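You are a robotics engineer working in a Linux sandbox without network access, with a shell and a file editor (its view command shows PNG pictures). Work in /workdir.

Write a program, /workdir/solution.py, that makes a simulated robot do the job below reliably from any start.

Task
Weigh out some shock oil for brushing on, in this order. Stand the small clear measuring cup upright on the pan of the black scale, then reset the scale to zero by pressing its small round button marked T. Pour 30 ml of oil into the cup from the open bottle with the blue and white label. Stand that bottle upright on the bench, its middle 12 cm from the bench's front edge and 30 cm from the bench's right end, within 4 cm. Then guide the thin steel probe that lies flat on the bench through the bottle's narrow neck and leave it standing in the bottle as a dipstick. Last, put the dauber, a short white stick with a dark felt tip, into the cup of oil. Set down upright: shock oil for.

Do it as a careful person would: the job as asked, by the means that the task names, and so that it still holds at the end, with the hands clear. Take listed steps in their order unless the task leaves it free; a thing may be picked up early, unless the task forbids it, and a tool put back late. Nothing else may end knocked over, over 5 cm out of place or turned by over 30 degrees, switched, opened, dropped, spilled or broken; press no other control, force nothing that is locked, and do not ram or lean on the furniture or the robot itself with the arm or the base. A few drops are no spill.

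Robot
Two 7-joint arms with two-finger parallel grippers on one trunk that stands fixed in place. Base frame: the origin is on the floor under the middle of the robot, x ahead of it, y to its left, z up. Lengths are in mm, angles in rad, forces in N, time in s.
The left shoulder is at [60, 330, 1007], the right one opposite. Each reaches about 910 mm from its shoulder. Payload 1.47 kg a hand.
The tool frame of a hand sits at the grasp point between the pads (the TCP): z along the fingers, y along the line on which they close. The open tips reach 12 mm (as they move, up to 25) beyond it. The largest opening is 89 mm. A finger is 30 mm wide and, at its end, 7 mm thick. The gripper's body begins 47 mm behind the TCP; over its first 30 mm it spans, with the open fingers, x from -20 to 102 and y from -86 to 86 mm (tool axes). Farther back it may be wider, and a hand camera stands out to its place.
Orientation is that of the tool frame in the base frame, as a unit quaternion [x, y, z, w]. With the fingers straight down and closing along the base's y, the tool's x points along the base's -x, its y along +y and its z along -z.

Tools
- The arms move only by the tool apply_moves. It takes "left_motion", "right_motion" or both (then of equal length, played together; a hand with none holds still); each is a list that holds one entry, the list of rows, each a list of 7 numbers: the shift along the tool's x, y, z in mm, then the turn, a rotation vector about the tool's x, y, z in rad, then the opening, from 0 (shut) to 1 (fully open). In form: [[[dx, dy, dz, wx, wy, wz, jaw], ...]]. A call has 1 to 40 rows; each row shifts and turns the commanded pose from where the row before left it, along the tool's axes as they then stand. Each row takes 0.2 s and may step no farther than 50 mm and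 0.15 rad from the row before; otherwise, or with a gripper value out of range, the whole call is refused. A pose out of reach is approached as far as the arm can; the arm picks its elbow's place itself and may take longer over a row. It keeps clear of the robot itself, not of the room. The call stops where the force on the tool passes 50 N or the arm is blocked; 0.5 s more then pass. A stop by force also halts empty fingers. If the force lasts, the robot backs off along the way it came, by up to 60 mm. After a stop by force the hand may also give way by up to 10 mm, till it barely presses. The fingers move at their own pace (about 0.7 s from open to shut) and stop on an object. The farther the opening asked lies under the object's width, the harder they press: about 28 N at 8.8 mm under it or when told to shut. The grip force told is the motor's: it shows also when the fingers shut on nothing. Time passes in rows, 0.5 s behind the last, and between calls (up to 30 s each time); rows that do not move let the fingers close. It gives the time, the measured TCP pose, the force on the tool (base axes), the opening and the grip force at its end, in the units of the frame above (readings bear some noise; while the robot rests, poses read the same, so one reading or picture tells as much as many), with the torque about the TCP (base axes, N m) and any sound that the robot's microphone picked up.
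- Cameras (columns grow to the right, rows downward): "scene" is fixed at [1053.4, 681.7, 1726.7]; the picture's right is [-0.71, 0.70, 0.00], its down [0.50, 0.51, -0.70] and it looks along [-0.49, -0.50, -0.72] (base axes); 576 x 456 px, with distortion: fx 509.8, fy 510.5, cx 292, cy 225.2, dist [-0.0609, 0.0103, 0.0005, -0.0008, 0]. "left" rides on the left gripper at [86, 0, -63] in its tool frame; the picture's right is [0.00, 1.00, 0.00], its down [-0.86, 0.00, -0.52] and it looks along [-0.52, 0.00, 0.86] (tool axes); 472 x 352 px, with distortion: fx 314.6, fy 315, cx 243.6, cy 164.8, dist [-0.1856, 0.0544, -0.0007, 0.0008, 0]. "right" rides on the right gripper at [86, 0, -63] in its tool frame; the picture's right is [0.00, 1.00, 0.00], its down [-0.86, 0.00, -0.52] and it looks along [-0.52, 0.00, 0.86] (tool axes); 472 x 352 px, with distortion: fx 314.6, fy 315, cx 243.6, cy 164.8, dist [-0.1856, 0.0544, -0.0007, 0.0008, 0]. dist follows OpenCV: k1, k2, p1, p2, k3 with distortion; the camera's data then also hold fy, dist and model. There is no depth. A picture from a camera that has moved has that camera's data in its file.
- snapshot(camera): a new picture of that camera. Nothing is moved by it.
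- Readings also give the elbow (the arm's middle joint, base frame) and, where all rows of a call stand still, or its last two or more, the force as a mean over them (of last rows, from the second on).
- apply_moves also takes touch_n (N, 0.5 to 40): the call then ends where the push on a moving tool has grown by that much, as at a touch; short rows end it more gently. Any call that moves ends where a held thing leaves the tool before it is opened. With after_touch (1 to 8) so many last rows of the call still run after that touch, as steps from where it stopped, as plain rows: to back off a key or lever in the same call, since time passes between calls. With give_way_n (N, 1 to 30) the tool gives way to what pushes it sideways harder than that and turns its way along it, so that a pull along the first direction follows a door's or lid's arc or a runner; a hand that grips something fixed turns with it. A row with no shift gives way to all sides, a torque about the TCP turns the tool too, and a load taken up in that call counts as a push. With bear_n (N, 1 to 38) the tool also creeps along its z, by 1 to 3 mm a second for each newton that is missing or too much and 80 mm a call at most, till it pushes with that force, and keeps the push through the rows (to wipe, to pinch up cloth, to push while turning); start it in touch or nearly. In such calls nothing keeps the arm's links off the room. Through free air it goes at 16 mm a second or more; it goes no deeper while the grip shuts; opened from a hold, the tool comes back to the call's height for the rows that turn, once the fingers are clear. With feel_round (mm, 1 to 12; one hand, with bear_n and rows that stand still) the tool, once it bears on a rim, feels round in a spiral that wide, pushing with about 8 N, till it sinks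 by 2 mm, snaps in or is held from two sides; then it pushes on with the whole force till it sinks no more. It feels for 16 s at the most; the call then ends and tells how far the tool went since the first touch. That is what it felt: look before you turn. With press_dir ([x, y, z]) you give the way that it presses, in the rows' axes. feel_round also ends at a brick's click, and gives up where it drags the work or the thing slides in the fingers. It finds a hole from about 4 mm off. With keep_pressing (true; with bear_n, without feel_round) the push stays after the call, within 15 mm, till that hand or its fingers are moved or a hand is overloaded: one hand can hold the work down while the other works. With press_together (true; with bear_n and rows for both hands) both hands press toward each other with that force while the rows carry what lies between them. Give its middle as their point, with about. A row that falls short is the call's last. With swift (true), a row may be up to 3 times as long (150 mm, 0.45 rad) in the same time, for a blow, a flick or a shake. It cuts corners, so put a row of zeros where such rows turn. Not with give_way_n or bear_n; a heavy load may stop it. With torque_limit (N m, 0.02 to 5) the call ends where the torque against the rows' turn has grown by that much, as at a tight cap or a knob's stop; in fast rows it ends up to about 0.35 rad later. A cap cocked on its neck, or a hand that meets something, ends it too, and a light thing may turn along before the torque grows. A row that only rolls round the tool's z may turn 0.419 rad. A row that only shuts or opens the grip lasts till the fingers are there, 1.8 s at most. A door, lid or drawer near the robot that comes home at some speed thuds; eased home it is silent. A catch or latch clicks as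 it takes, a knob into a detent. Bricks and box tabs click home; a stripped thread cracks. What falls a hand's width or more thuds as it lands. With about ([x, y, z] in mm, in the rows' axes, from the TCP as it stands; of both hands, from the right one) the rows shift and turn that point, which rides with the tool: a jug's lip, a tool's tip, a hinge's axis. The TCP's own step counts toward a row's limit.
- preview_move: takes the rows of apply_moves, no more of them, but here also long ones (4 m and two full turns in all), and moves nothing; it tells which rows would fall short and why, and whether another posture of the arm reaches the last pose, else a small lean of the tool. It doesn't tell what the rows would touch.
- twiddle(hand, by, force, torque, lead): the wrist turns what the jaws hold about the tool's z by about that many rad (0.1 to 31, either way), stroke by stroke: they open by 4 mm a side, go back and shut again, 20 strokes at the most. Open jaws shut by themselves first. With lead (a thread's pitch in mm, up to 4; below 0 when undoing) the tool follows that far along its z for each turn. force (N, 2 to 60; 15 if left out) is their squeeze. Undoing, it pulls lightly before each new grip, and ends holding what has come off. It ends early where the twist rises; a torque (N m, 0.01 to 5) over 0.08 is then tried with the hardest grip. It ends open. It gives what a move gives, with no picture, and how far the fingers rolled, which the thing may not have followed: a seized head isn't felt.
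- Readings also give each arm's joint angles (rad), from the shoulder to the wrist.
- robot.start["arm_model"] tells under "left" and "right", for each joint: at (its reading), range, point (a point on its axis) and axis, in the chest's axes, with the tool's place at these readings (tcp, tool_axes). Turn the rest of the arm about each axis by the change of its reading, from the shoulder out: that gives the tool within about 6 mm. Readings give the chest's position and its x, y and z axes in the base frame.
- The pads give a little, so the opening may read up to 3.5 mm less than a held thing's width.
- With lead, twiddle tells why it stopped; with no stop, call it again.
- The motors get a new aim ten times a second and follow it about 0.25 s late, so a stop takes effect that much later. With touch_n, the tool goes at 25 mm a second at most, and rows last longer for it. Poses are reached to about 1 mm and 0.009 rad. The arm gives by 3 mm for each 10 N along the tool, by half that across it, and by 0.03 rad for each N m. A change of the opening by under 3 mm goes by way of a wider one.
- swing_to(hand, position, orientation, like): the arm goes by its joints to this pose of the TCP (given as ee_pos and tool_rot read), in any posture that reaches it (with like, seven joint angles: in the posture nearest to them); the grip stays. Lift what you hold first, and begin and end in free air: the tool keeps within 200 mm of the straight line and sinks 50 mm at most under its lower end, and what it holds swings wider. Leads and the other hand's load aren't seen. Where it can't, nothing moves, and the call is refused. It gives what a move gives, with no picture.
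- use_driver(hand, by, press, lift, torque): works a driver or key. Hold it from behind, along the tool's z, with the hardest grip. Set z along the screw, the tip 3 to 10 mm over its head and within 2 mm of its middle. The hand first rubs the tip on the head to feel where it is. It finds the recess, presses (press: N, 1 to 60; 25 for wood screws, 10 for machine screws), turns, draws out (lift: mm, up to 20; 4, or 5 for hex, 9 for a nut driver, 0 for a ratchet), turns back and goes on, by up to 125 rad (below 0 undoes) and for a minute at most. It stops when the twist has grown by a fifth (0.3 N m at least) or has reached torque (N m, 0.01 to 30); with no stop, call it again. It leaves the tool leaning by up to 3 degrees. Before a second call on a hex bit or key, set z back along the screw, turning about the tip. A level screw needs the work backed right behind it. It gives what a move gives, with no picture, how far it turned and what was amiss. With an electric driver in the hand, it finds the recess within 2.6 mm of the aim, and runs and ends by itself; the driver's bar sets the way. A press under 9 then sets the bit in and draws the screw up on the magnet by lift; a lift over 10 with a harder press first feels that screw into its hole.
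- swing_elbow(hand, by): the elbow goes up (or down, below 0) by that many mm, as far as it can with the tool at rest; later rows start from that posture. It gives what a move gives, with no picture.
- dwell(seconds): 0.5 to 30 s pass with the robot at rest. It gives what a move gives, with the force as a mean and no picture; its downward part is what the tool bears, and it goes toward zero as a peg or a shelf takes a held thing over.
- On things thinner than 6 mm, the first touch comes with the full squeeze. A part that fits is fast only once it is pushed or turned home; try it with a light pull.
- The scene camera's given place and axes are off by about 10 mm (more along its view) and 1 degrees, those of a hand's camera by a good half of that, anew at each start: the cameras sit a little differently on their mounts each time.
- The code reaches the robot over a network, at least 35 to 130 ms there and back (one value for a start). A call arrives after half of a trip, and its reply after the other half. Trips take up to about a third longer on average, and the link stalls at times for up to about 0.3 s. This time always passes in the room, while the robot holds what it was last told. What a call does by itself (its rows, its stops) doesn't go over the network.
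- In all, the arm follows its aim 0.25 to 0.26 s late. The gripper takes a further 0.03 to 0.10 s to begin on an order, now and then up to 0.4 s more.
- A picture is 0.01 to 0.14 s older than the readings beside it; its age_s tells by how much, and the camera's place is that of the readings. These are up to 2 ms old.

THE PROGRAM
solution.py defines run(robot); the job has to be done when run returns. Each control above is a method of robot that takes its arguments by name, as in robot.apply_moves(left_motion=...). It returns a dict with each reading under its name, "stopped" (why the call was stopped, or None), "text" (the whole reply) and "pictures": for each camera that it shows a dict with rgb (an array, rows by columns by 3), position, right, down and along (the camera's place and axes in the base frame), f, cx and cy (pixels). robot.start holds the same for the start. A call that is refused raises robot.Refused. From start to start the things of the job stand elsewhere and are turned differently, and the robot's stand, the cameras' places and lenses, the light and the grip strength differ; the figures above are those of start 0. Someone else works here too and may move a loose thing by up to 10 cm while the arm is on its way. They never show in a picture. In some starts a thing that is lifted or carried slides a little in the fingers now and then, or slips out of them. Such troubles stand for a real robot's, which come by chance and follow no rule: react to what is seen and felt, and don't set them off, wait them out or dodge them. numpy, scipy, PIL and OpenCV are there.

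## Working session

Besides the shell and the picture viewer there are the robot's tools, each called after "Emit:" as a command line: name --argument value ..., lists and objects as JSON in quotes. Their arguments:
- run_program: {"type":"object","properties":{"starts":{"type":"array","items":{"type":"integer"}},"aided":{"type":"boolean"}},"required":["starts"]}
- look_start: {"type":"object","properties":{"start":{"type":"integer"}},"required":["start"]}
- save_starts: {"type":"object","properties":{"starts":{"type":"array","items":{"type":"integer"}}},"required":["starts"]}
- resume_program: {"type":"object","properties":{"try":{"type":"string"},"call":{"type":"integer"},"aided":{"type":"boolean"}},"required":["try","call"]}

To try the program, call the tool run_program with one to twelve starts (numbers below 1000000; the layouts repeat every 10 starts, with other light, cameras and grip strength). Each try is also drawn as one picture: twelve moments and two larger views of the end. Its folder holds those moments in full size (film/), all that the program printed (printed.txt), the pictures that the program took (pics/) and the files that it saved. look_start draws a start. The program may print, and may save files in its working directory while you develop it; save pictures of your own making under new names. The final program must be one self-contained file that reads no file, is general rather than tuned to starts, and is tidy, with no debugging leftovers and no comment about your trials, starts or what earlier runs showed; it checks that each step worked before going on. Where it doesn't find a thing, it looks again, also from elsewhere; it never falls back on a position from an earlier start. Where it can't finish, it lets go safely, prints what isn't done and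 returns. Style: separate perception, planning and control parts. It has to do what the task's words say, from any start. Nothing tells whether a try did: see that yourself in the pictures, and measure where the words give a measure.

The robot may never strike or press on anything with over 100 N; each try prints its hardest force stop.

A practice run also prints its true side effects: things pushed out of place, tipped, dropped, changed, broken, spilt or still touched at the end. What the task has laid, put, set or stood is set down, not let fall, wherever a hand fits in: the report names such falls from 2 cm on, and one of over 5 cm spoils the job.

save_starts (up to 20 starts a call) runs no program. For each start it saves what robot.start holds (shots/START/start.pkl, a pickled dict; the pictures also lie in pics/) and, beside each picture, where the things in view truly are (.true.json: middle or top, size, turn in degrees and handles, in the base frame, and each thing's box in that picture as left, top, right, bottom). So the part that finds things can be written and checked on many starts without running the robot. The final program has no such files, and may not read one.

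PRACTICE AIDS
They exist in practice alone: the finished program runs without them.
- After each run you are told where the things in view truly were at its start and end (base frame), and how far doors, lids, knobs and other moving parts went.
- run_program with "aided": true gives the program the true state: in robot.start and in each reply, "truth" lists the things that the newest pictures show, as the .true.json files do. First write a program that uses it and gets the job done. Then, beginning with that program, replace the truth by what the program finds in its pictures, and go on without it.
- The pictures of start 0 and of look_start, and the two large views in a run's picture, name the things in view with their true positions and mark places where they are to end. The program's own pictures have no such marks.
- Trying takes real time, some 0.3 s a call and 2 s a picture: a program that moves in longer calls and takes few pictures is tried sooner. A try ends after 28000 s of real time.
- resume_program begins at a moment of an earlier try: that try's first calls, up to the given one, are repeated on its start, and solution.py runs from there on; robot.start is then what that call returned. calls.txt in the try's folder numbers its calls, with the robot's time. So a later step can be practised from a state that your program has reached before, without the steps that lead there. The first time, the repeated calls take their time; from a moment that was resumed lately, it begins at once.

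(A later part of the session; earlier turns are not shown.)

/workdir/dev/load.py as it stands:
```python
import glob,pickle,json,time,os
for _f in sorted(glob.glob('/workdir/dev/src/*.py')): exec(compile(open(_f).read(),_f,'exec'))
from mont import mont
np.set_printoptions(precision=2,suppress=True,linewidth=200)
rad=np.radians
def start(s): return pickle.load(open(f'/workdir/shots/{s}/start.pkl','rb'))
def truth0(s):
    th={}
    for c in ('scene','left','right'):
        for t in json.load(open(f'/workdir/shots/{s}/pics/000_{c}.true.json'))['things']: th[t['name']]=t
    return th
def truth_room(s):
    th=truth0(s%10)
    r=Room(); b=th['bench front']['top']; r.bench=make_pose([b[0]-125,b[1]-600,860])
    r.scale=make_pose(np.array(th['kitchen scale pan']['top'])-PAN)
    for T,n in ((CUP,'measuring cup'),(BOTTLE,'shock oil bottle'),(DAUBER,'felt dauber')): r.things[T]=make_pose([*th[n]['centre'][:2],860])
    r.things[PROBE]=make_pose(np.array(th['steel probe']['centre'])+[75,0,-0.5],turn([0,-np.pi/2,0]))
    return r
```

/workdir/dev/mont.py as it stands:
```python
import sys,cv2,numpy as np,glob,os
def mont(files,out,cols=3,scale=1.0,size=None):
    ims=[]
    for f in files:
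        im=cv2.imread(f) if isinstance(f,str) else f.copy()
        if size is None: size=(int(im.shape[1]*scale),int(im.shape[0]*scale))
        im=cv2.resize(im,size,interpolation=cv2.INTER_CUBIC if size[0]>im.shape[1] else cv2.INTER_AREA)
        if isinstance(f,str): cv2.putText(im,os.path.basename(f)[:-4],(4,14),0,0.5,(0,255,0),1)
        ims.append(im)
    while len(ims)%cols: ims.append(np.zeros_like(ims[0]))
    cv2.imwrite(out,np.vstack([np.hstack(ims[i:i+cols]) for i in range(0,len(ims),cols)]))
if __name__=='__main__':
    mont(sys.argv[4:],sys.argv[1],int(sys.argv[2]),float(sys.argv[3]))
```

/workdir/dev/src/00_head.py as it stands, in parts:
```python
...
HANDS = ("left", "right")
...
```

View /workdir/runs/008_start0/film.png

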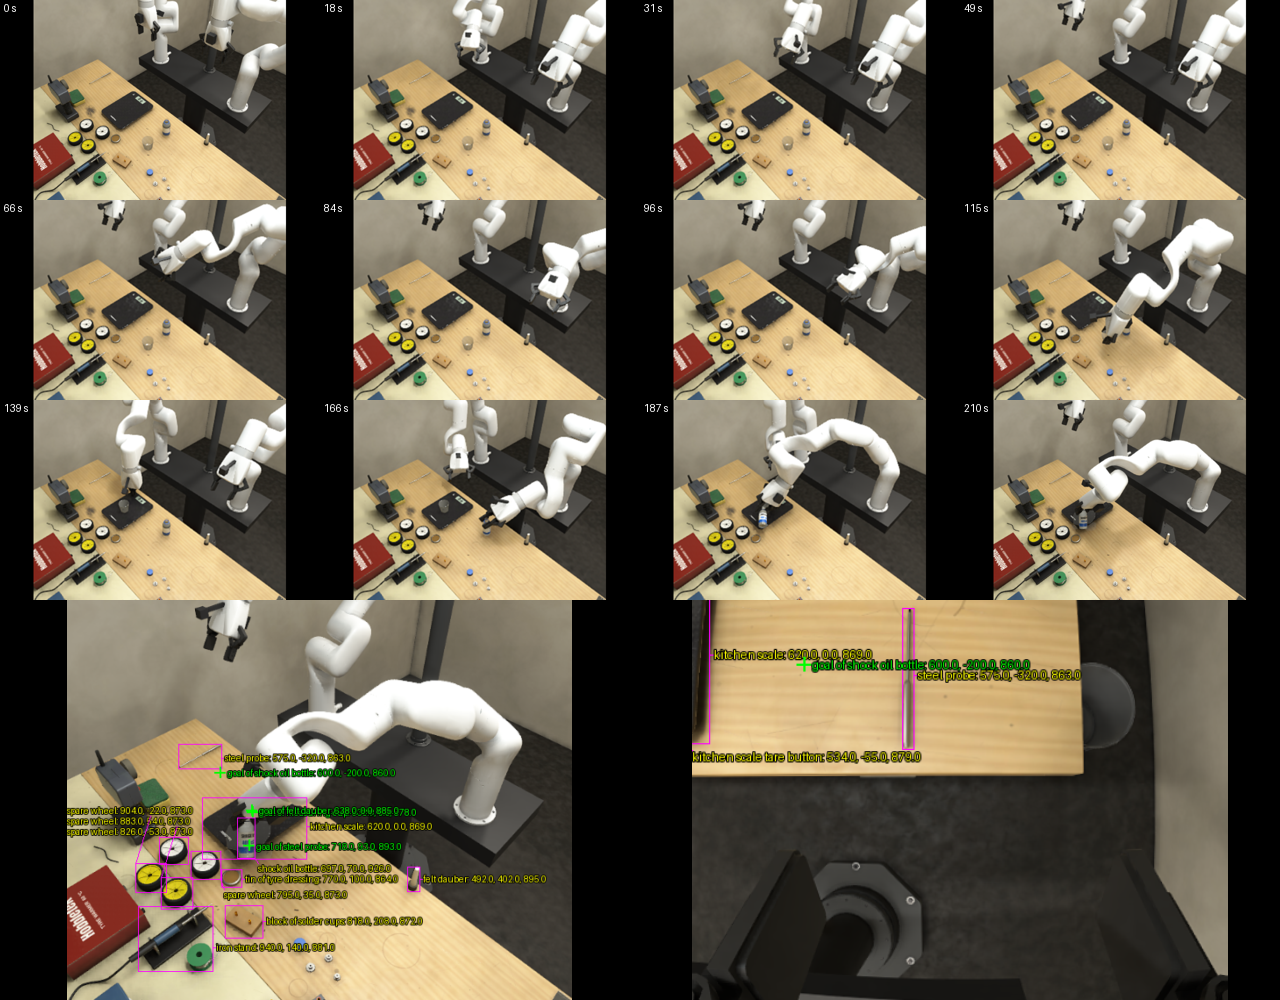

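```bash
cd /workdir/dev; cat >> load.py <<'E'
def getlog(run):
    d=glob.glob(f'/workdir/runs/{int(run):03d}_*')[0]
    log=pickle.load(open(d+'/log.pkl','rb'))
    for e in log[1:]:
        for p in e[3].get('pictures',{}).values(): p['rgb']=cv2.imdecode(p['rgb'],1)
    return log
def shots(run,has=''):
    for i,(n,st,k,r,info) in enumerate(getlog(run)):
        if n=='snapshot' and has in st:
            c=k['camera']; yield i,st,c,r['pictures'][c],info,{t['name']:t for t in r.get('truth',[])}
def label(rgb,txt):
    im=np.ascontiguousarray(np.clip(rgb,0,255).astype(np.uint8)[...,::-1]); cv2.putText(im,txt,(3,13),0,0.45,(0,255,0),1); return im
E
cat > show.py <<'E'
from load import *
import sys
run=sys.argv[1]; has=sys.argv[2]; sl=slice(*[int(a) if a else None for a in sys.argv[3].split(':')]) if len(sys.argv)>3 else slice(None)
ims=[label(p['rgb'],f'{i} {c} {st[-40:]}') for i,st,c,p,info,T in shots(run,has)][sl]
cols=int(sys.argv[4]) if len(sys.argv)>4 else 4
mont(ims,'../tmp/m.png',cols,size=(1760//cols,int(1760//cols*352/472)))
E
cat > calls.py <<'E'
from load import *
import sys
lo,hi=int(sys.argv[2]),int(sys.argv[3]); t=0
for i,(n,st,k,r,info) in enumerate(getlog(sys.argv[1])):
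    if lo<=i<hi:
        if n=='snapshot': print(i,'snap',k['camera'],st[-30:],[(t['name'][-6:],t['centre'],t.get('tilt')) for t in r.get('truth',[]) if t['name'] in ('measuring cup','shock oil bottle','felt dauber','steel probe')])
        elif 't' in r: print(i,round(r['t'],1),n[:5],st[-40:],*[f"| {np.round(r[h+'_ee_pos'],1)} g{r[h+'_finger_gap']:.1f} F{np.round(r[h+'_wrist_force'],1)}" for h in HANDS],(r.get('stopped') or '')[:80],r.get('heard') or '')
E
python3 show.py 8 pour_oil -12:; python3 calls.py 8 140 161 | cut -c1-260
```

```text
140 193.5 apply pour_oil/play | [675.9  45.7 947.9] g34.6 F[-0.1 -0.2 -0.3] | [ 437. -113.  983.] g88.7 F[ 0.6  0.5 -0.1]  
141 snap right pour_oil/view [('ng cup', [638.0, 0.0, 903.0], 0), ('bottle', [700.0, 75.0, 946.0], 85), (' probe', [575.0, -320.0, 863.0], 89), ('dauber', [492.0, 402.0, 895.0], 0)]
142 194.4 apply pour_oil/play | [676.   45.5 949.4] g34.6 F[ 0.2  0.2 -0.4] | [ 437.  -113.   982.9] g88.7 F[-0.4 -0.3 -0.4]  
143 snap right pour_oil/view [('ng cup', [638.0, 0.0, 903.0], 0), ('bottle', [700.0, 75.0, 948.0], 86), (' probe', [575.0, -320.0, 863.0], 89), ('dauber', [492.0, 402.0, 895.0], 0)]
144 195.4 apply pour_oil/play | [675.8  44.8 950.4] g34.6 F[ 0.5 -0.4 -1. ] | [ 437.  -113.   982.9] g88.7 F[0.9 0.2 0.6]  
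145 snap right pour_oil/view [('ng cup', [638.0, 0.0, 903.0], 0), ('bottle', [700.0, 74.0, 950.0], 87), (' probe', [575.0, -320.0, 863.0], 89), ('dauber', [492.0, 402.0, 895.0], 0)]
146 196.3 apply pour_oil/play | [674.8  45.4 950.1] g34.6 F[ 0.3  0.6 -1.2] | [ 437.  -113.1  983. ] g88.7 F[0.3 0.3 0.4]  
147 snap right pour_oil/view [('ng cup', [638.0, 0.0, 903.0], 0), ('bottle', [699.0, 74.0, 951.0], 88), (' probe', [575.0, -320.0, 863.0], 89), ('dauber', [492.0, 402.0, 895.0], 0)]
148 197.2 apply pour_oil/play | [675.8  44.2 952. ] g34.6 F[ 0.9 -0.1 -0.9] | [ 437.  -113.   982.9] g88.7 F[ 0.9 -0.6  0.7]  
149 snap right pour_oil/view [('ng cup', [638.0, 0.0, 903.0], 0), ('bottle', [700.0, 74.0, 953.0], 89), (' probe', [575.0, -320.0, 863.0], 89), ('dauber', [492.0, 402.0, 895.0], 0)]
150 198.1 apply pour_oil/play | [675.9  44.5 952.9] g34.6 F[ 1.  -0.4 -1.1] | [ 437.  -113.   982.9] g88.7 F[0.5 0.  0. ]  
151 snap right pour_oil/view [('ng cup', [638.0, 0.0, 903.0], 0), ('bottle', [700.0, 74.0, 955.0], 91), (' probe', [575.0, -320.0, 863.0], 89), ('dauber', [492.0, 402.0, 895.0], 0)]
152 199.0 apply pour_oil/play | [675.6  44.3 953.3] g34.6 F[ 0.6 -0.2  0.8] | [ 437.  -113.1  983. ] g88.7 F[ 0.3  0.7 -0.2]  
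153 snap right pour_oil/view [('ng cup', [638.0, 0.0, 903.0], 0), ('bottle', [699.0, 74.0, 956.0], 91), (' probe', [575.0, -320.0, 863.0], 89), ('dauber', [492.0, 402.0, 895.0], 0)]
154 201.4 apply pour_oil/play | [679.9  49.6 952.1] g34.6 F[-0.2  0.4 -0.6] | [ 437. -113.  983.] g88.7 F[-0.1  0.1 -0.4]  
155 203.9 dwell pour_oil/wait | [679.8  49.4 951.8] g34.6 F[ 0.   0.2 -0.7] | [ 437.  -113.1  982.9] g88.7 F[ 0.   0.3 -0.1]  
156 snap right pour_oil/view [('ng cup', [638.0, 0.0, 903.0], 0), ('bottle', [697.0, 70.0, 926.0], 44), (' probe', [575.0, -320.0, 863.0], 89), ('dauber', [492.0, 402.0, 895.0], 0)]
157 206.0 apply pour_oil/park/travel/move/play | [679.8  49.4 951.8] g34.6 F[-0.5  1.   0.1] | [ 437.6 -113.2 1061. ] g88.7 F[ 1.  -0.7  0.4]  
158 209.1 swing pour_oil/park/travel/swing | [679.8  49.4 951.8] g34.6 F[ 0.  -0.1 -0.8] | [ 419.5 -379.8 1140.5] g88.7 F[-1.3 -0.2  0.4]  
159 210.2 apply pour_oil/park/travel/move/play | [679.8  49.5 951.8] g34.6 F[0.1 0.5 0.3] | [ 419.4 -379.5 1120.6] g88.7 F[0.1 0.6 0.4]  
```

View /workdir/tmp/m.png

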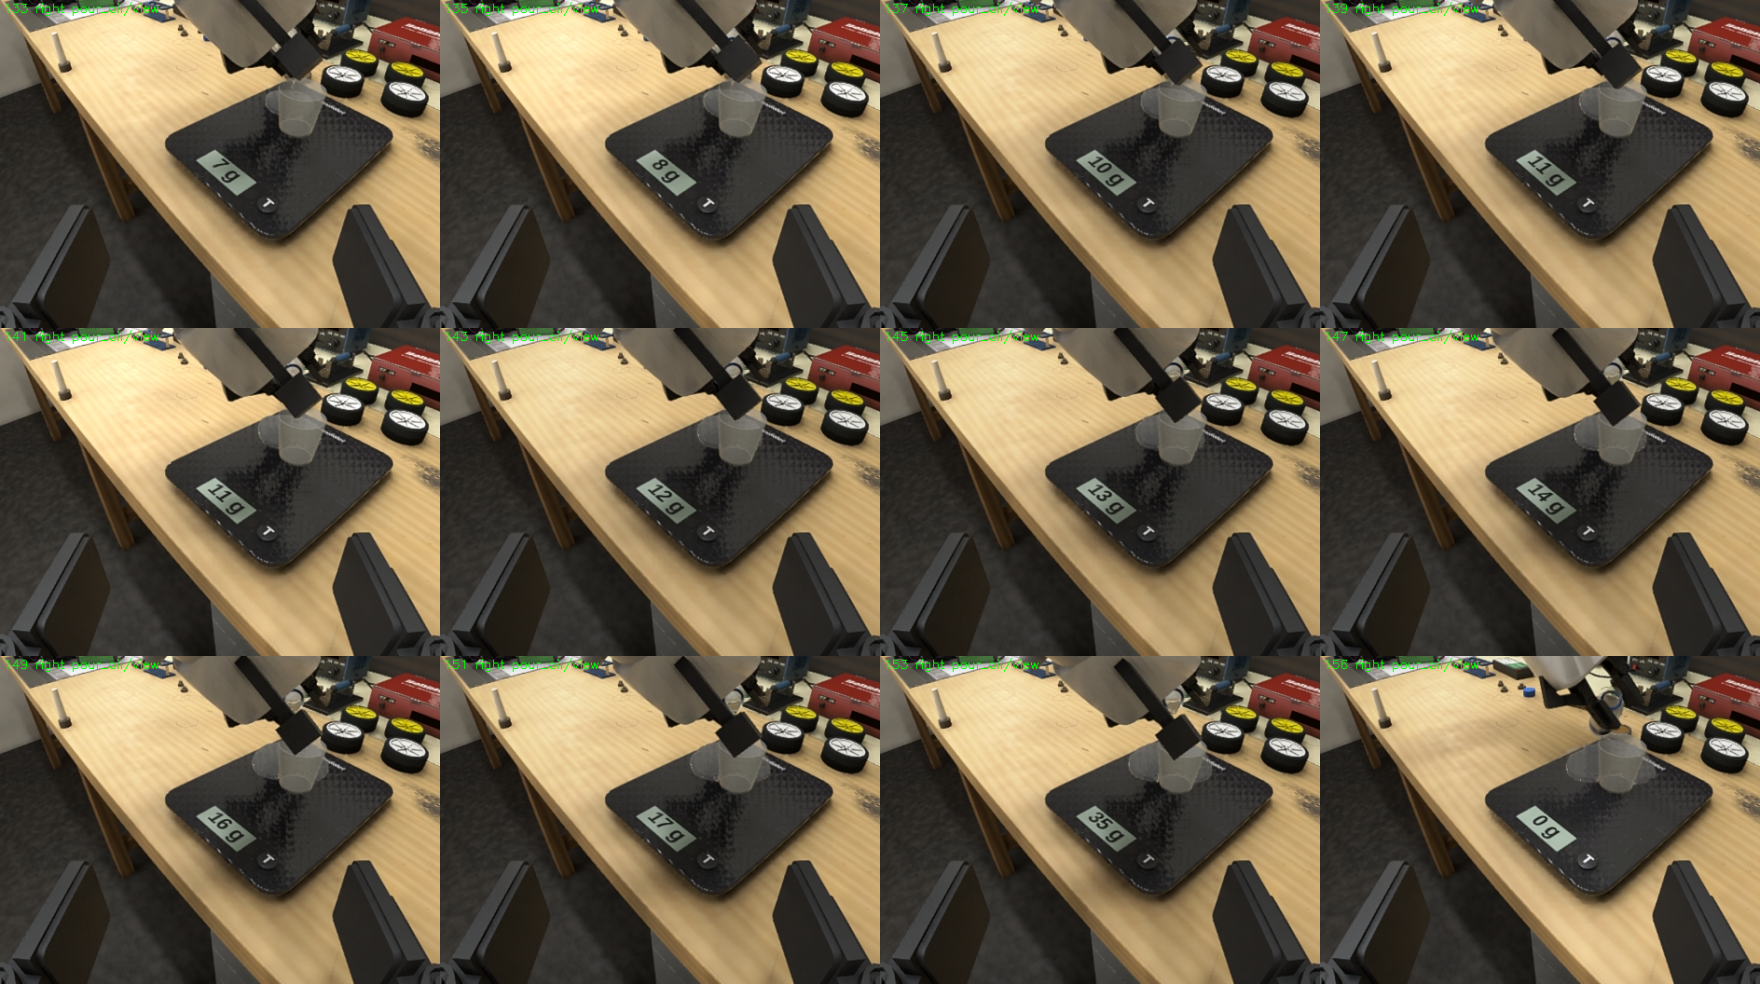

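```bash
cd /workdir/dev; python3 calls.py 8 92 114 | cut -c1-250;  python3 show.py 8 pour_oil :8
```

```text
92 snap left pour_oil/pick/reach_for/view [('ng cup', [638.0, 0.0, 903.0], 0), ('bottle', [581.0, 236.0, 909.0], 0), (' probe', [575.0, -320.0, 863.0], 89), ('dauber', [492.0, 402.0, 895.0], 0)]
93 160.1 apply pour_oil/pick/reach_for/move/play | [549.8 251.8 951.6] g79.8 F[-0.4  0.2 -0.7] | [475.3 -68.5 948.7] g88.7 F[-0.7  0.  -0.6]  
94 snap left pour_oil/pick/reach_for/view [('ng cup', [638.0, 0.0, 903.0], 0), ('bottle', [581.0, 236.0, 909.0], 0), (' probe', [575.0, -320.0, 863.0], 89), ('dauber', [492.0, 402.0, 895.0], 0)]
95 163.4 apply pour_oil/pick/reach_for/move/play | [581.3 235.7 906.6] g79.8 F[ 0.1  0.  -0.7] | [475.2 -68.4 948.6] g88.7 F[-0.5 -0.3  0.2]  
96 snap left pour_oil/pick/reach_for/view [('ng cup', [638.0, 0.0, 903.0], 0), ('bottle', [581.0, 236.0, 909.0], 0), (' probe', [575.0, -320.0, 863.0], 89), ('dauber', [492.0, 402.0, 895.0], 0)]
97 164.6 apply pour_oil/pick/set_opening/play | [582.1 236.2 906.5] g35.1 F[ 0.7 -0.2  0.1] | [475.2 -68.4 948.6] g88.7 F[-0.1 -0.5 -0.5]  
98 166.4 apply pour_oil/pick/move/play | [582.5 235.9 951.9] g34.6 F[ 0.7 -0.2 -0.2] | [475.2 -68.4 948.6] g88.7 F[-1.3  0.3  0.4]  
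99 snap left pour_oil/view [('ng cup', [638.0, 0.0, 903.0], 0), ('bottle', [581.0, 237.0, 914.0], 1), (' probe', [575.0, -320.0, 863.0], 89), ('dauber', [492.0, 402.0, 895.0], 0)]
100 173.2 apply pour_oil/travel/move/play | [680.   48.8 956.2] g34.6 F[ 0.   0.5 -0.5] | [475.3 -68.5 948.6] g88.7 F[0.6 0.6 0.1]  
101 175.0 apply pour_oil/look/travel/move/play | [680.   48.8 956.6] g34.6 F[-0.4  0.1 -1.2] | [ 437.  -113.4  983. ] g88.7 F[-0.5  0.4 -0.3]  
102 snap right pour_oil/look/view [('ng cup', [638.0, 0.0, 903.0], 0), ('bottle', [695.0, 69.0, 929.0], 41), (' probe', [575.0, -320.0, 863.0], 89), ('dauber', [492.0, 402.0, 895.0], 0)]
103 snap left pour_oil/view [('ng cup', [638.0, 0.0, 903.0], 0), ('bottle', [695.0, 69.0, 929.0], 41), (' probe', [575.0, -320.0, 863.0], 89), ('dauber', [492.0, 402.0, 895.0], 0)]
104 177.5 apply pour_oil/move/play | [677.8  46.4 944.5] g34.6 F[ 0.9 -0.2 -0.8] | [ 437.  -113.   982.9] g88.7 F[-0.3  0.2  0.9]  
105 snap left pour_oil/view [('ng cup', [638.0, 0.0, 903.0], 0), ('bottle', [698.0, 73.0, 927.0], 61), (' probe', [575.0, -320.0, 863.0], 89), ('dauber', [492.0, 402.0, 895.0], 0)]
106 snap right pour_oil/view [('ng cup', [638.0, 0.0, 903.0], 0), ('bottle', [698.0, 73.0, 927.0], 61), (' probe', [575.0, -320.0, 863.0], 89), ('dauber', [492.0, 402.0, 895.0], 0)]
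107 snap right pour_oil/view [('ng cup', [638.0, 0.0, 903.0], 0), ('bottle', [698.0, 73.0, 927.0], 61), (' probe', [575.0, -320.0, 863.0], 89), ('dauber', [492.0, 402.0, 895.0], 0)]
108 178.6 apply pour_oil/play | [677.8  46.6 943.4] g34.6 F[ 0.3  1.1 -1. ] | [ 437.  -113.   982.9] g88.7 F[0.1 0.1 0.1]  
109 snap right pour_oil/view [('ng cup', [638.0, 0.0, 903.0], 0), ('bottle', [698.0, 74.0, 927.0], 63), (' probe', [575.0, -320.0, 863.0], 89), ('dauber', [492.0, 402.0, 895.0], 0)]
110 179.5 apply pour_oil/play | [677.9  46.4 943.4] g34.6 F[-1.1  0.2 -1.3] | [ 437.  -113.1  983. ] g88.7 F[ 0.5 -0.2 -0.3]  
111 snap right pour_oil/view [('ng cup', [638.0, 0.0, 903.0], 0), ('bottle', [699.0, 74.0, 928.0], 65), (' probe', [575.0, -320.0, 863.0], 89), ('dauber', [492.0, 402.0, 895.0], 0)]
112 180.4 apply pour_oil/play | [677.6  46.8 941.5] g34.6 F[-0.1 -0.3 -0.7] | [ 437.  -113.   982.9] g88.7 F[-0.3 -0.2 -0.8]  
113 snap right pour_oil/view [('ng cup', [638.0, 0.0, 903.0], 0), ('bottle', [699.0, 74.0, 927.0], 67), (' probe', [575.0, -320.0, 863.0], 89), ('dauber', [492.0, 402.0, 895.0], 0)]
```

View /workdir/tmp/m.png

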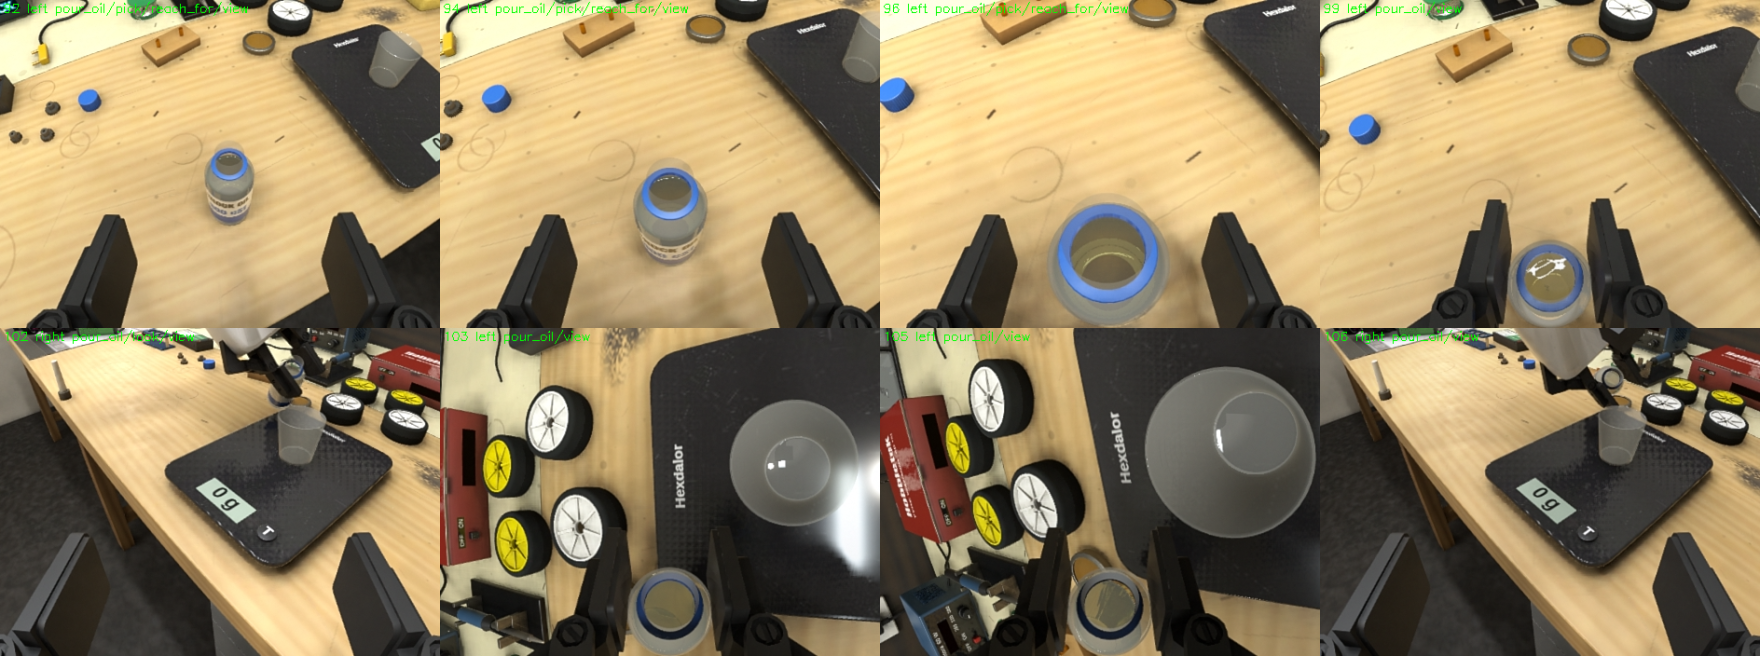

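```bash
cd /workdir/dev; python3 - <<'E'
from load import *
ims=[label(p['rgb'],f'{i} {c} {st[-40:]}') for i,st,c,p,info,T in shots(8) if st.split('/')[0] in ('survey','stand_cup_on_pan','reset_scale')]
mont(ims,'../tmp/m.png',4,size=(440,328))
for i,st,c,p,info,T in shots(8,'survey'): print(info['scale'],info['mount']); break
print(np.load('../tmp/corr0_left.npy')*[1,1,1,100,100,100],np.load('../tmp/corr0_right.npy')*[1,1,1,100,100,100],[m*[1,1,1,100,100,100] for m in info['mount'].values()])
E
python3 calls.py 8 62 90 | cut -c1-220
```

```text
[[  1.     0.     0.   534.68]
 [ -0.     1.     0.     0.14]
 [  0.     0.     1.   878.1 ]
 [  0.     0.     0.     1.  ]] {'left': array([ 1.27, -3.31, -3.88, -0.02, -0.01,  0.01]), 'right': array([ 2.85,  3.91,  3.36, -0.01,  0.  ,  0.  ])}
[-0.1  -3.65 -5.04 -1.88 -0.29  1.21] [ 3.14  4.15  3.81 -0.73 -0.04  0.57] [array([ 1.27, -3.31, -3.88, -1.56, -0.66,  1.17]), array([ 2.85,  3.91,  3.36, -0.69,  0.11,  0.38])]
62 105.5 swing stand_cup_on_pan/pick/travel/swing | [ 692.   233.2 1059.8] g76.1 F[-0.4 -0.4  1.3] | [ 419.5 -379.5 1120.3] g88.8 F[0.4 0.  0.1]  
63 107.1 apply stand_cup_on_pan/pick/travel/move/play | [ 692.3  232.8 1006.9] g76.1 F[-0.1 -0.8 -0.1] | [ 419.4 -379.5 1120.3] g88.8 F[-0.6 -0.2  0.3]  
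64 snap left cup_on_pan/pick/reach_for/view [('ng cup', [692.0, 233.0, 885.0], 0), ('bottle', [581.0, 236.0, 909.0], 0), (' probe', [575.0, -320.0, 863.0], 89), ('dauber', [492.0, 402.0, 895.0], 0)]
65 108.9 apply tand_cup_on_pan/pick/reach_for/move/play | [691.8 232.9 952.3] g76.1 F[ 0.7 -0.2 -0.4] | [ 419.4 -379.6 1120.3] g88.8 F[ 0.  -0.4  0.2]  
66 snap left cup_on_pan/pick/reach_for/view [('ng cup', [692.0, 233.0, 885.0], 0), ('bottle', [581.0, 236.0, 909.0], 0), (' probe', [575.0, -320.0, 863.0], 89), ('dauber', [492.0, 402.0, 895.0], 0)]
67 111.7 apply tand_cup_on_pan/pick/reach_for/move/play | [693.3 232.3 907. ] g76.1 F[-0.6  0.5 -0.8] | [ 419.4 -379.6 1120.3] g88.8 F[ 0.   0.7 -0.5]  
68 snap left cup_on_pan/pick/reach_for/view [('ng cup', [692.0, 233.0, 885.0], 0), ('bottle', [581.0, 236.0, 909.0], 0), (' probe', [575.0, -320.0, 863.0], 89), ('dauber', [492.0, 402.0, 895.0], 0)]
69 112.9 apply stand_cup_on_pan/pick/set_opening/play | [693.3 232.3 907.4] g47.9 F[-0.3 -0.2  0.8] | [ 419.4 -379.5 1120.3] g88.8 F[ 0.6  0.6 -0.5]  
70 114.7 apply stand_cup_on_pan/pick/move/play | [692.  232.8 952.6] g47.9 F[ 0.1  1.  -1. ] | [ 419.4 -379.5 1120.3] g88.8 F[-0.2  0.  -0.1]  
71 118.6 apply stand_cup_on_pan/hover/travel/move/play | [639.7  -1.1 955.2] g47.9 F[ 0.3  0.7 -0.3] | [ 419.3 -379.6 1120.3] g88.8 F[0.8 0.9 0. ]  
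72 snap left stand_cup_on_pan/view [('ng cup', [639.0, -1.0, 933.0], 0), ('bottle', [581.0, 236.0, 909.0], 0), (' probe', [575.0, -320.0, 863.0], 89), ('dauber', [492.0, 402.0, 895.0], 0)]
73 120.6 apply stand_cup_on_pan/lower/move/play | [639.4  -0.5 931.2] g47.9 F[-0.3 -0.4  1.2] | [ 419.4 -379.5 1120.3] g88.8 F[-0.5  0.1 -0.5]  
74 122.8 apply stand_cup_on_pan/lower/touch/play | [639.6  -0.6 925.4] g47.9 F[ 0.   0.5 -0.3] | [ 419.4 -379.5 1120.3] g88.8 F[ 0.2  0.2 -1. ] stopped in row 8 (left hand): the force on the tool changed by as much as wa
75 123.8 apply stand_cup_on_pan/let_go/set_opening/play | [639.6  -0.6 925.3] g70.2 F[0.  0.3 0.4] | [ 419.4 -379.5 1120.3] g88.8 F[-0.3  0.9 -0.8]  
76 126.1 apply stand_cup_on_pan/let_go/move/play | [ 639.6   -0.6 1007.5] g70.2 F[-0.3 -0.6  0.1] | [ 419.4 -379.6 1120.3] g88.8 F[-0.1  0.2  0.5]  
77 snap left stand_cup_on_pan/view [('ng cup', [638.0, 0.0, 903.0], 0), ('bottle', [581.0, 236.0, 909.0], 0), (' probe', [575.0, -320.0, 863.0], 89), ('dauber', [492.0, 402.0, 895.0], 0)]
78 129.7 apply stand_cup_on_pan/park/travel/move/play | [ 419.1  379.  1119.8] g70.2 F[ 0.9 -0.5  0.2] | [ 419.4 -379.5 1120.3] g88.8 F[ 0.1  0.1 -0.4]  
79 133.4 apply reset_scale/travel/move/play | [ 419.4  378.7 1119.7] g70.2 F[ 0.4  0.5 -0.7] | [536.3 -55.  980.3] g0.0 F[-1.1 -0.5  0.7]  
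80 snap right reset_scale/view [('ng cup', [638.0, 0.0, 903.0], 0), ('bottle', [581.0, 236.0, 909.0], 0), (' probe', [575.0, -320.0, 863.0], 89), ('dauber', [492.0, 402.0, 895.0], 0)]
81 135.4 apply reset_scale/move/play | [ 419.4  378.7 1119.7] g70.2 F[ 0.2 -0.2  0.1] | [534.8 -55.4 909.1] g0.0 F[ 0.5  0.9 -0.3]  
82 136.2 apply reset_scale/trim/play | [ 419.4  378.7 1119.7] g70.2 F[0.3 0.5 0.3] | [534.  -54.4 910.3] g0.0 F[-0.6  0.7  0.5]  
83 139.2 apply reset_scale/touch/play | [ 419.3  378.7 1119.7] g70.2 F[ 0.4 -0.1  0.6] | [536.  -54.5 903.5] g0.0 F[-0.7  0.7  2. ] stopped in row 12 (right hand): the force on the tool changed by as much as was  click
84 141.1 apply reset_scale/move/play | [ 419.4  378.7 1119.7] g70.2 F[-0.6  0.3  0. ] | [534.1 -55.5 979.7] g0.0 F[ 0.9 -0.3 -0.7]  
85 143.1 apply reset_scale/look/travel/move/play | [ 419.4  378.7 1119.7] g70.2 F[-0.9  0.8 -0.1] | [ 533.5  -54.8 1060.3] g88.7 F[ 0.  0. -1.]  
86 146.3 swing reset_scale/look/travel/swing | [ 419.3  378.6 1119.7] g70.2 F[-0.2  0.  -0.4] | [ 476.4  -66.7 1060. ] g88.7 F[ 0.1  0.2 -0.7]  
87 148.1 apply reset_scale/look/travel/move/play | [ 419.3  378.7 1119.7] g70.2 F[0.  0.1 0.8] | [475.3 -68.1 948.4] g88.7 F[ 0.8  0.1 -0.6]  
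88 snap right reset_scale/look/view [('ng cup', [638.0, 0.0, 903.0], 0), ('bottle', [581.0, 236.0, 909.0], 0), (' probe', [575.0, -320.0, 863.0], 89), ('dauber', [492.0, 402.0, 895.0], 0)]
89 154.2 apply pour_oil/pick/travel/move/play | [ 419.2  379.1 1139.1] g79.8 F[0.8 0.6 0. ] | [475.4 -68.3 948.5] g88.7 F[ 0.8 -0.3  0. ]  
```

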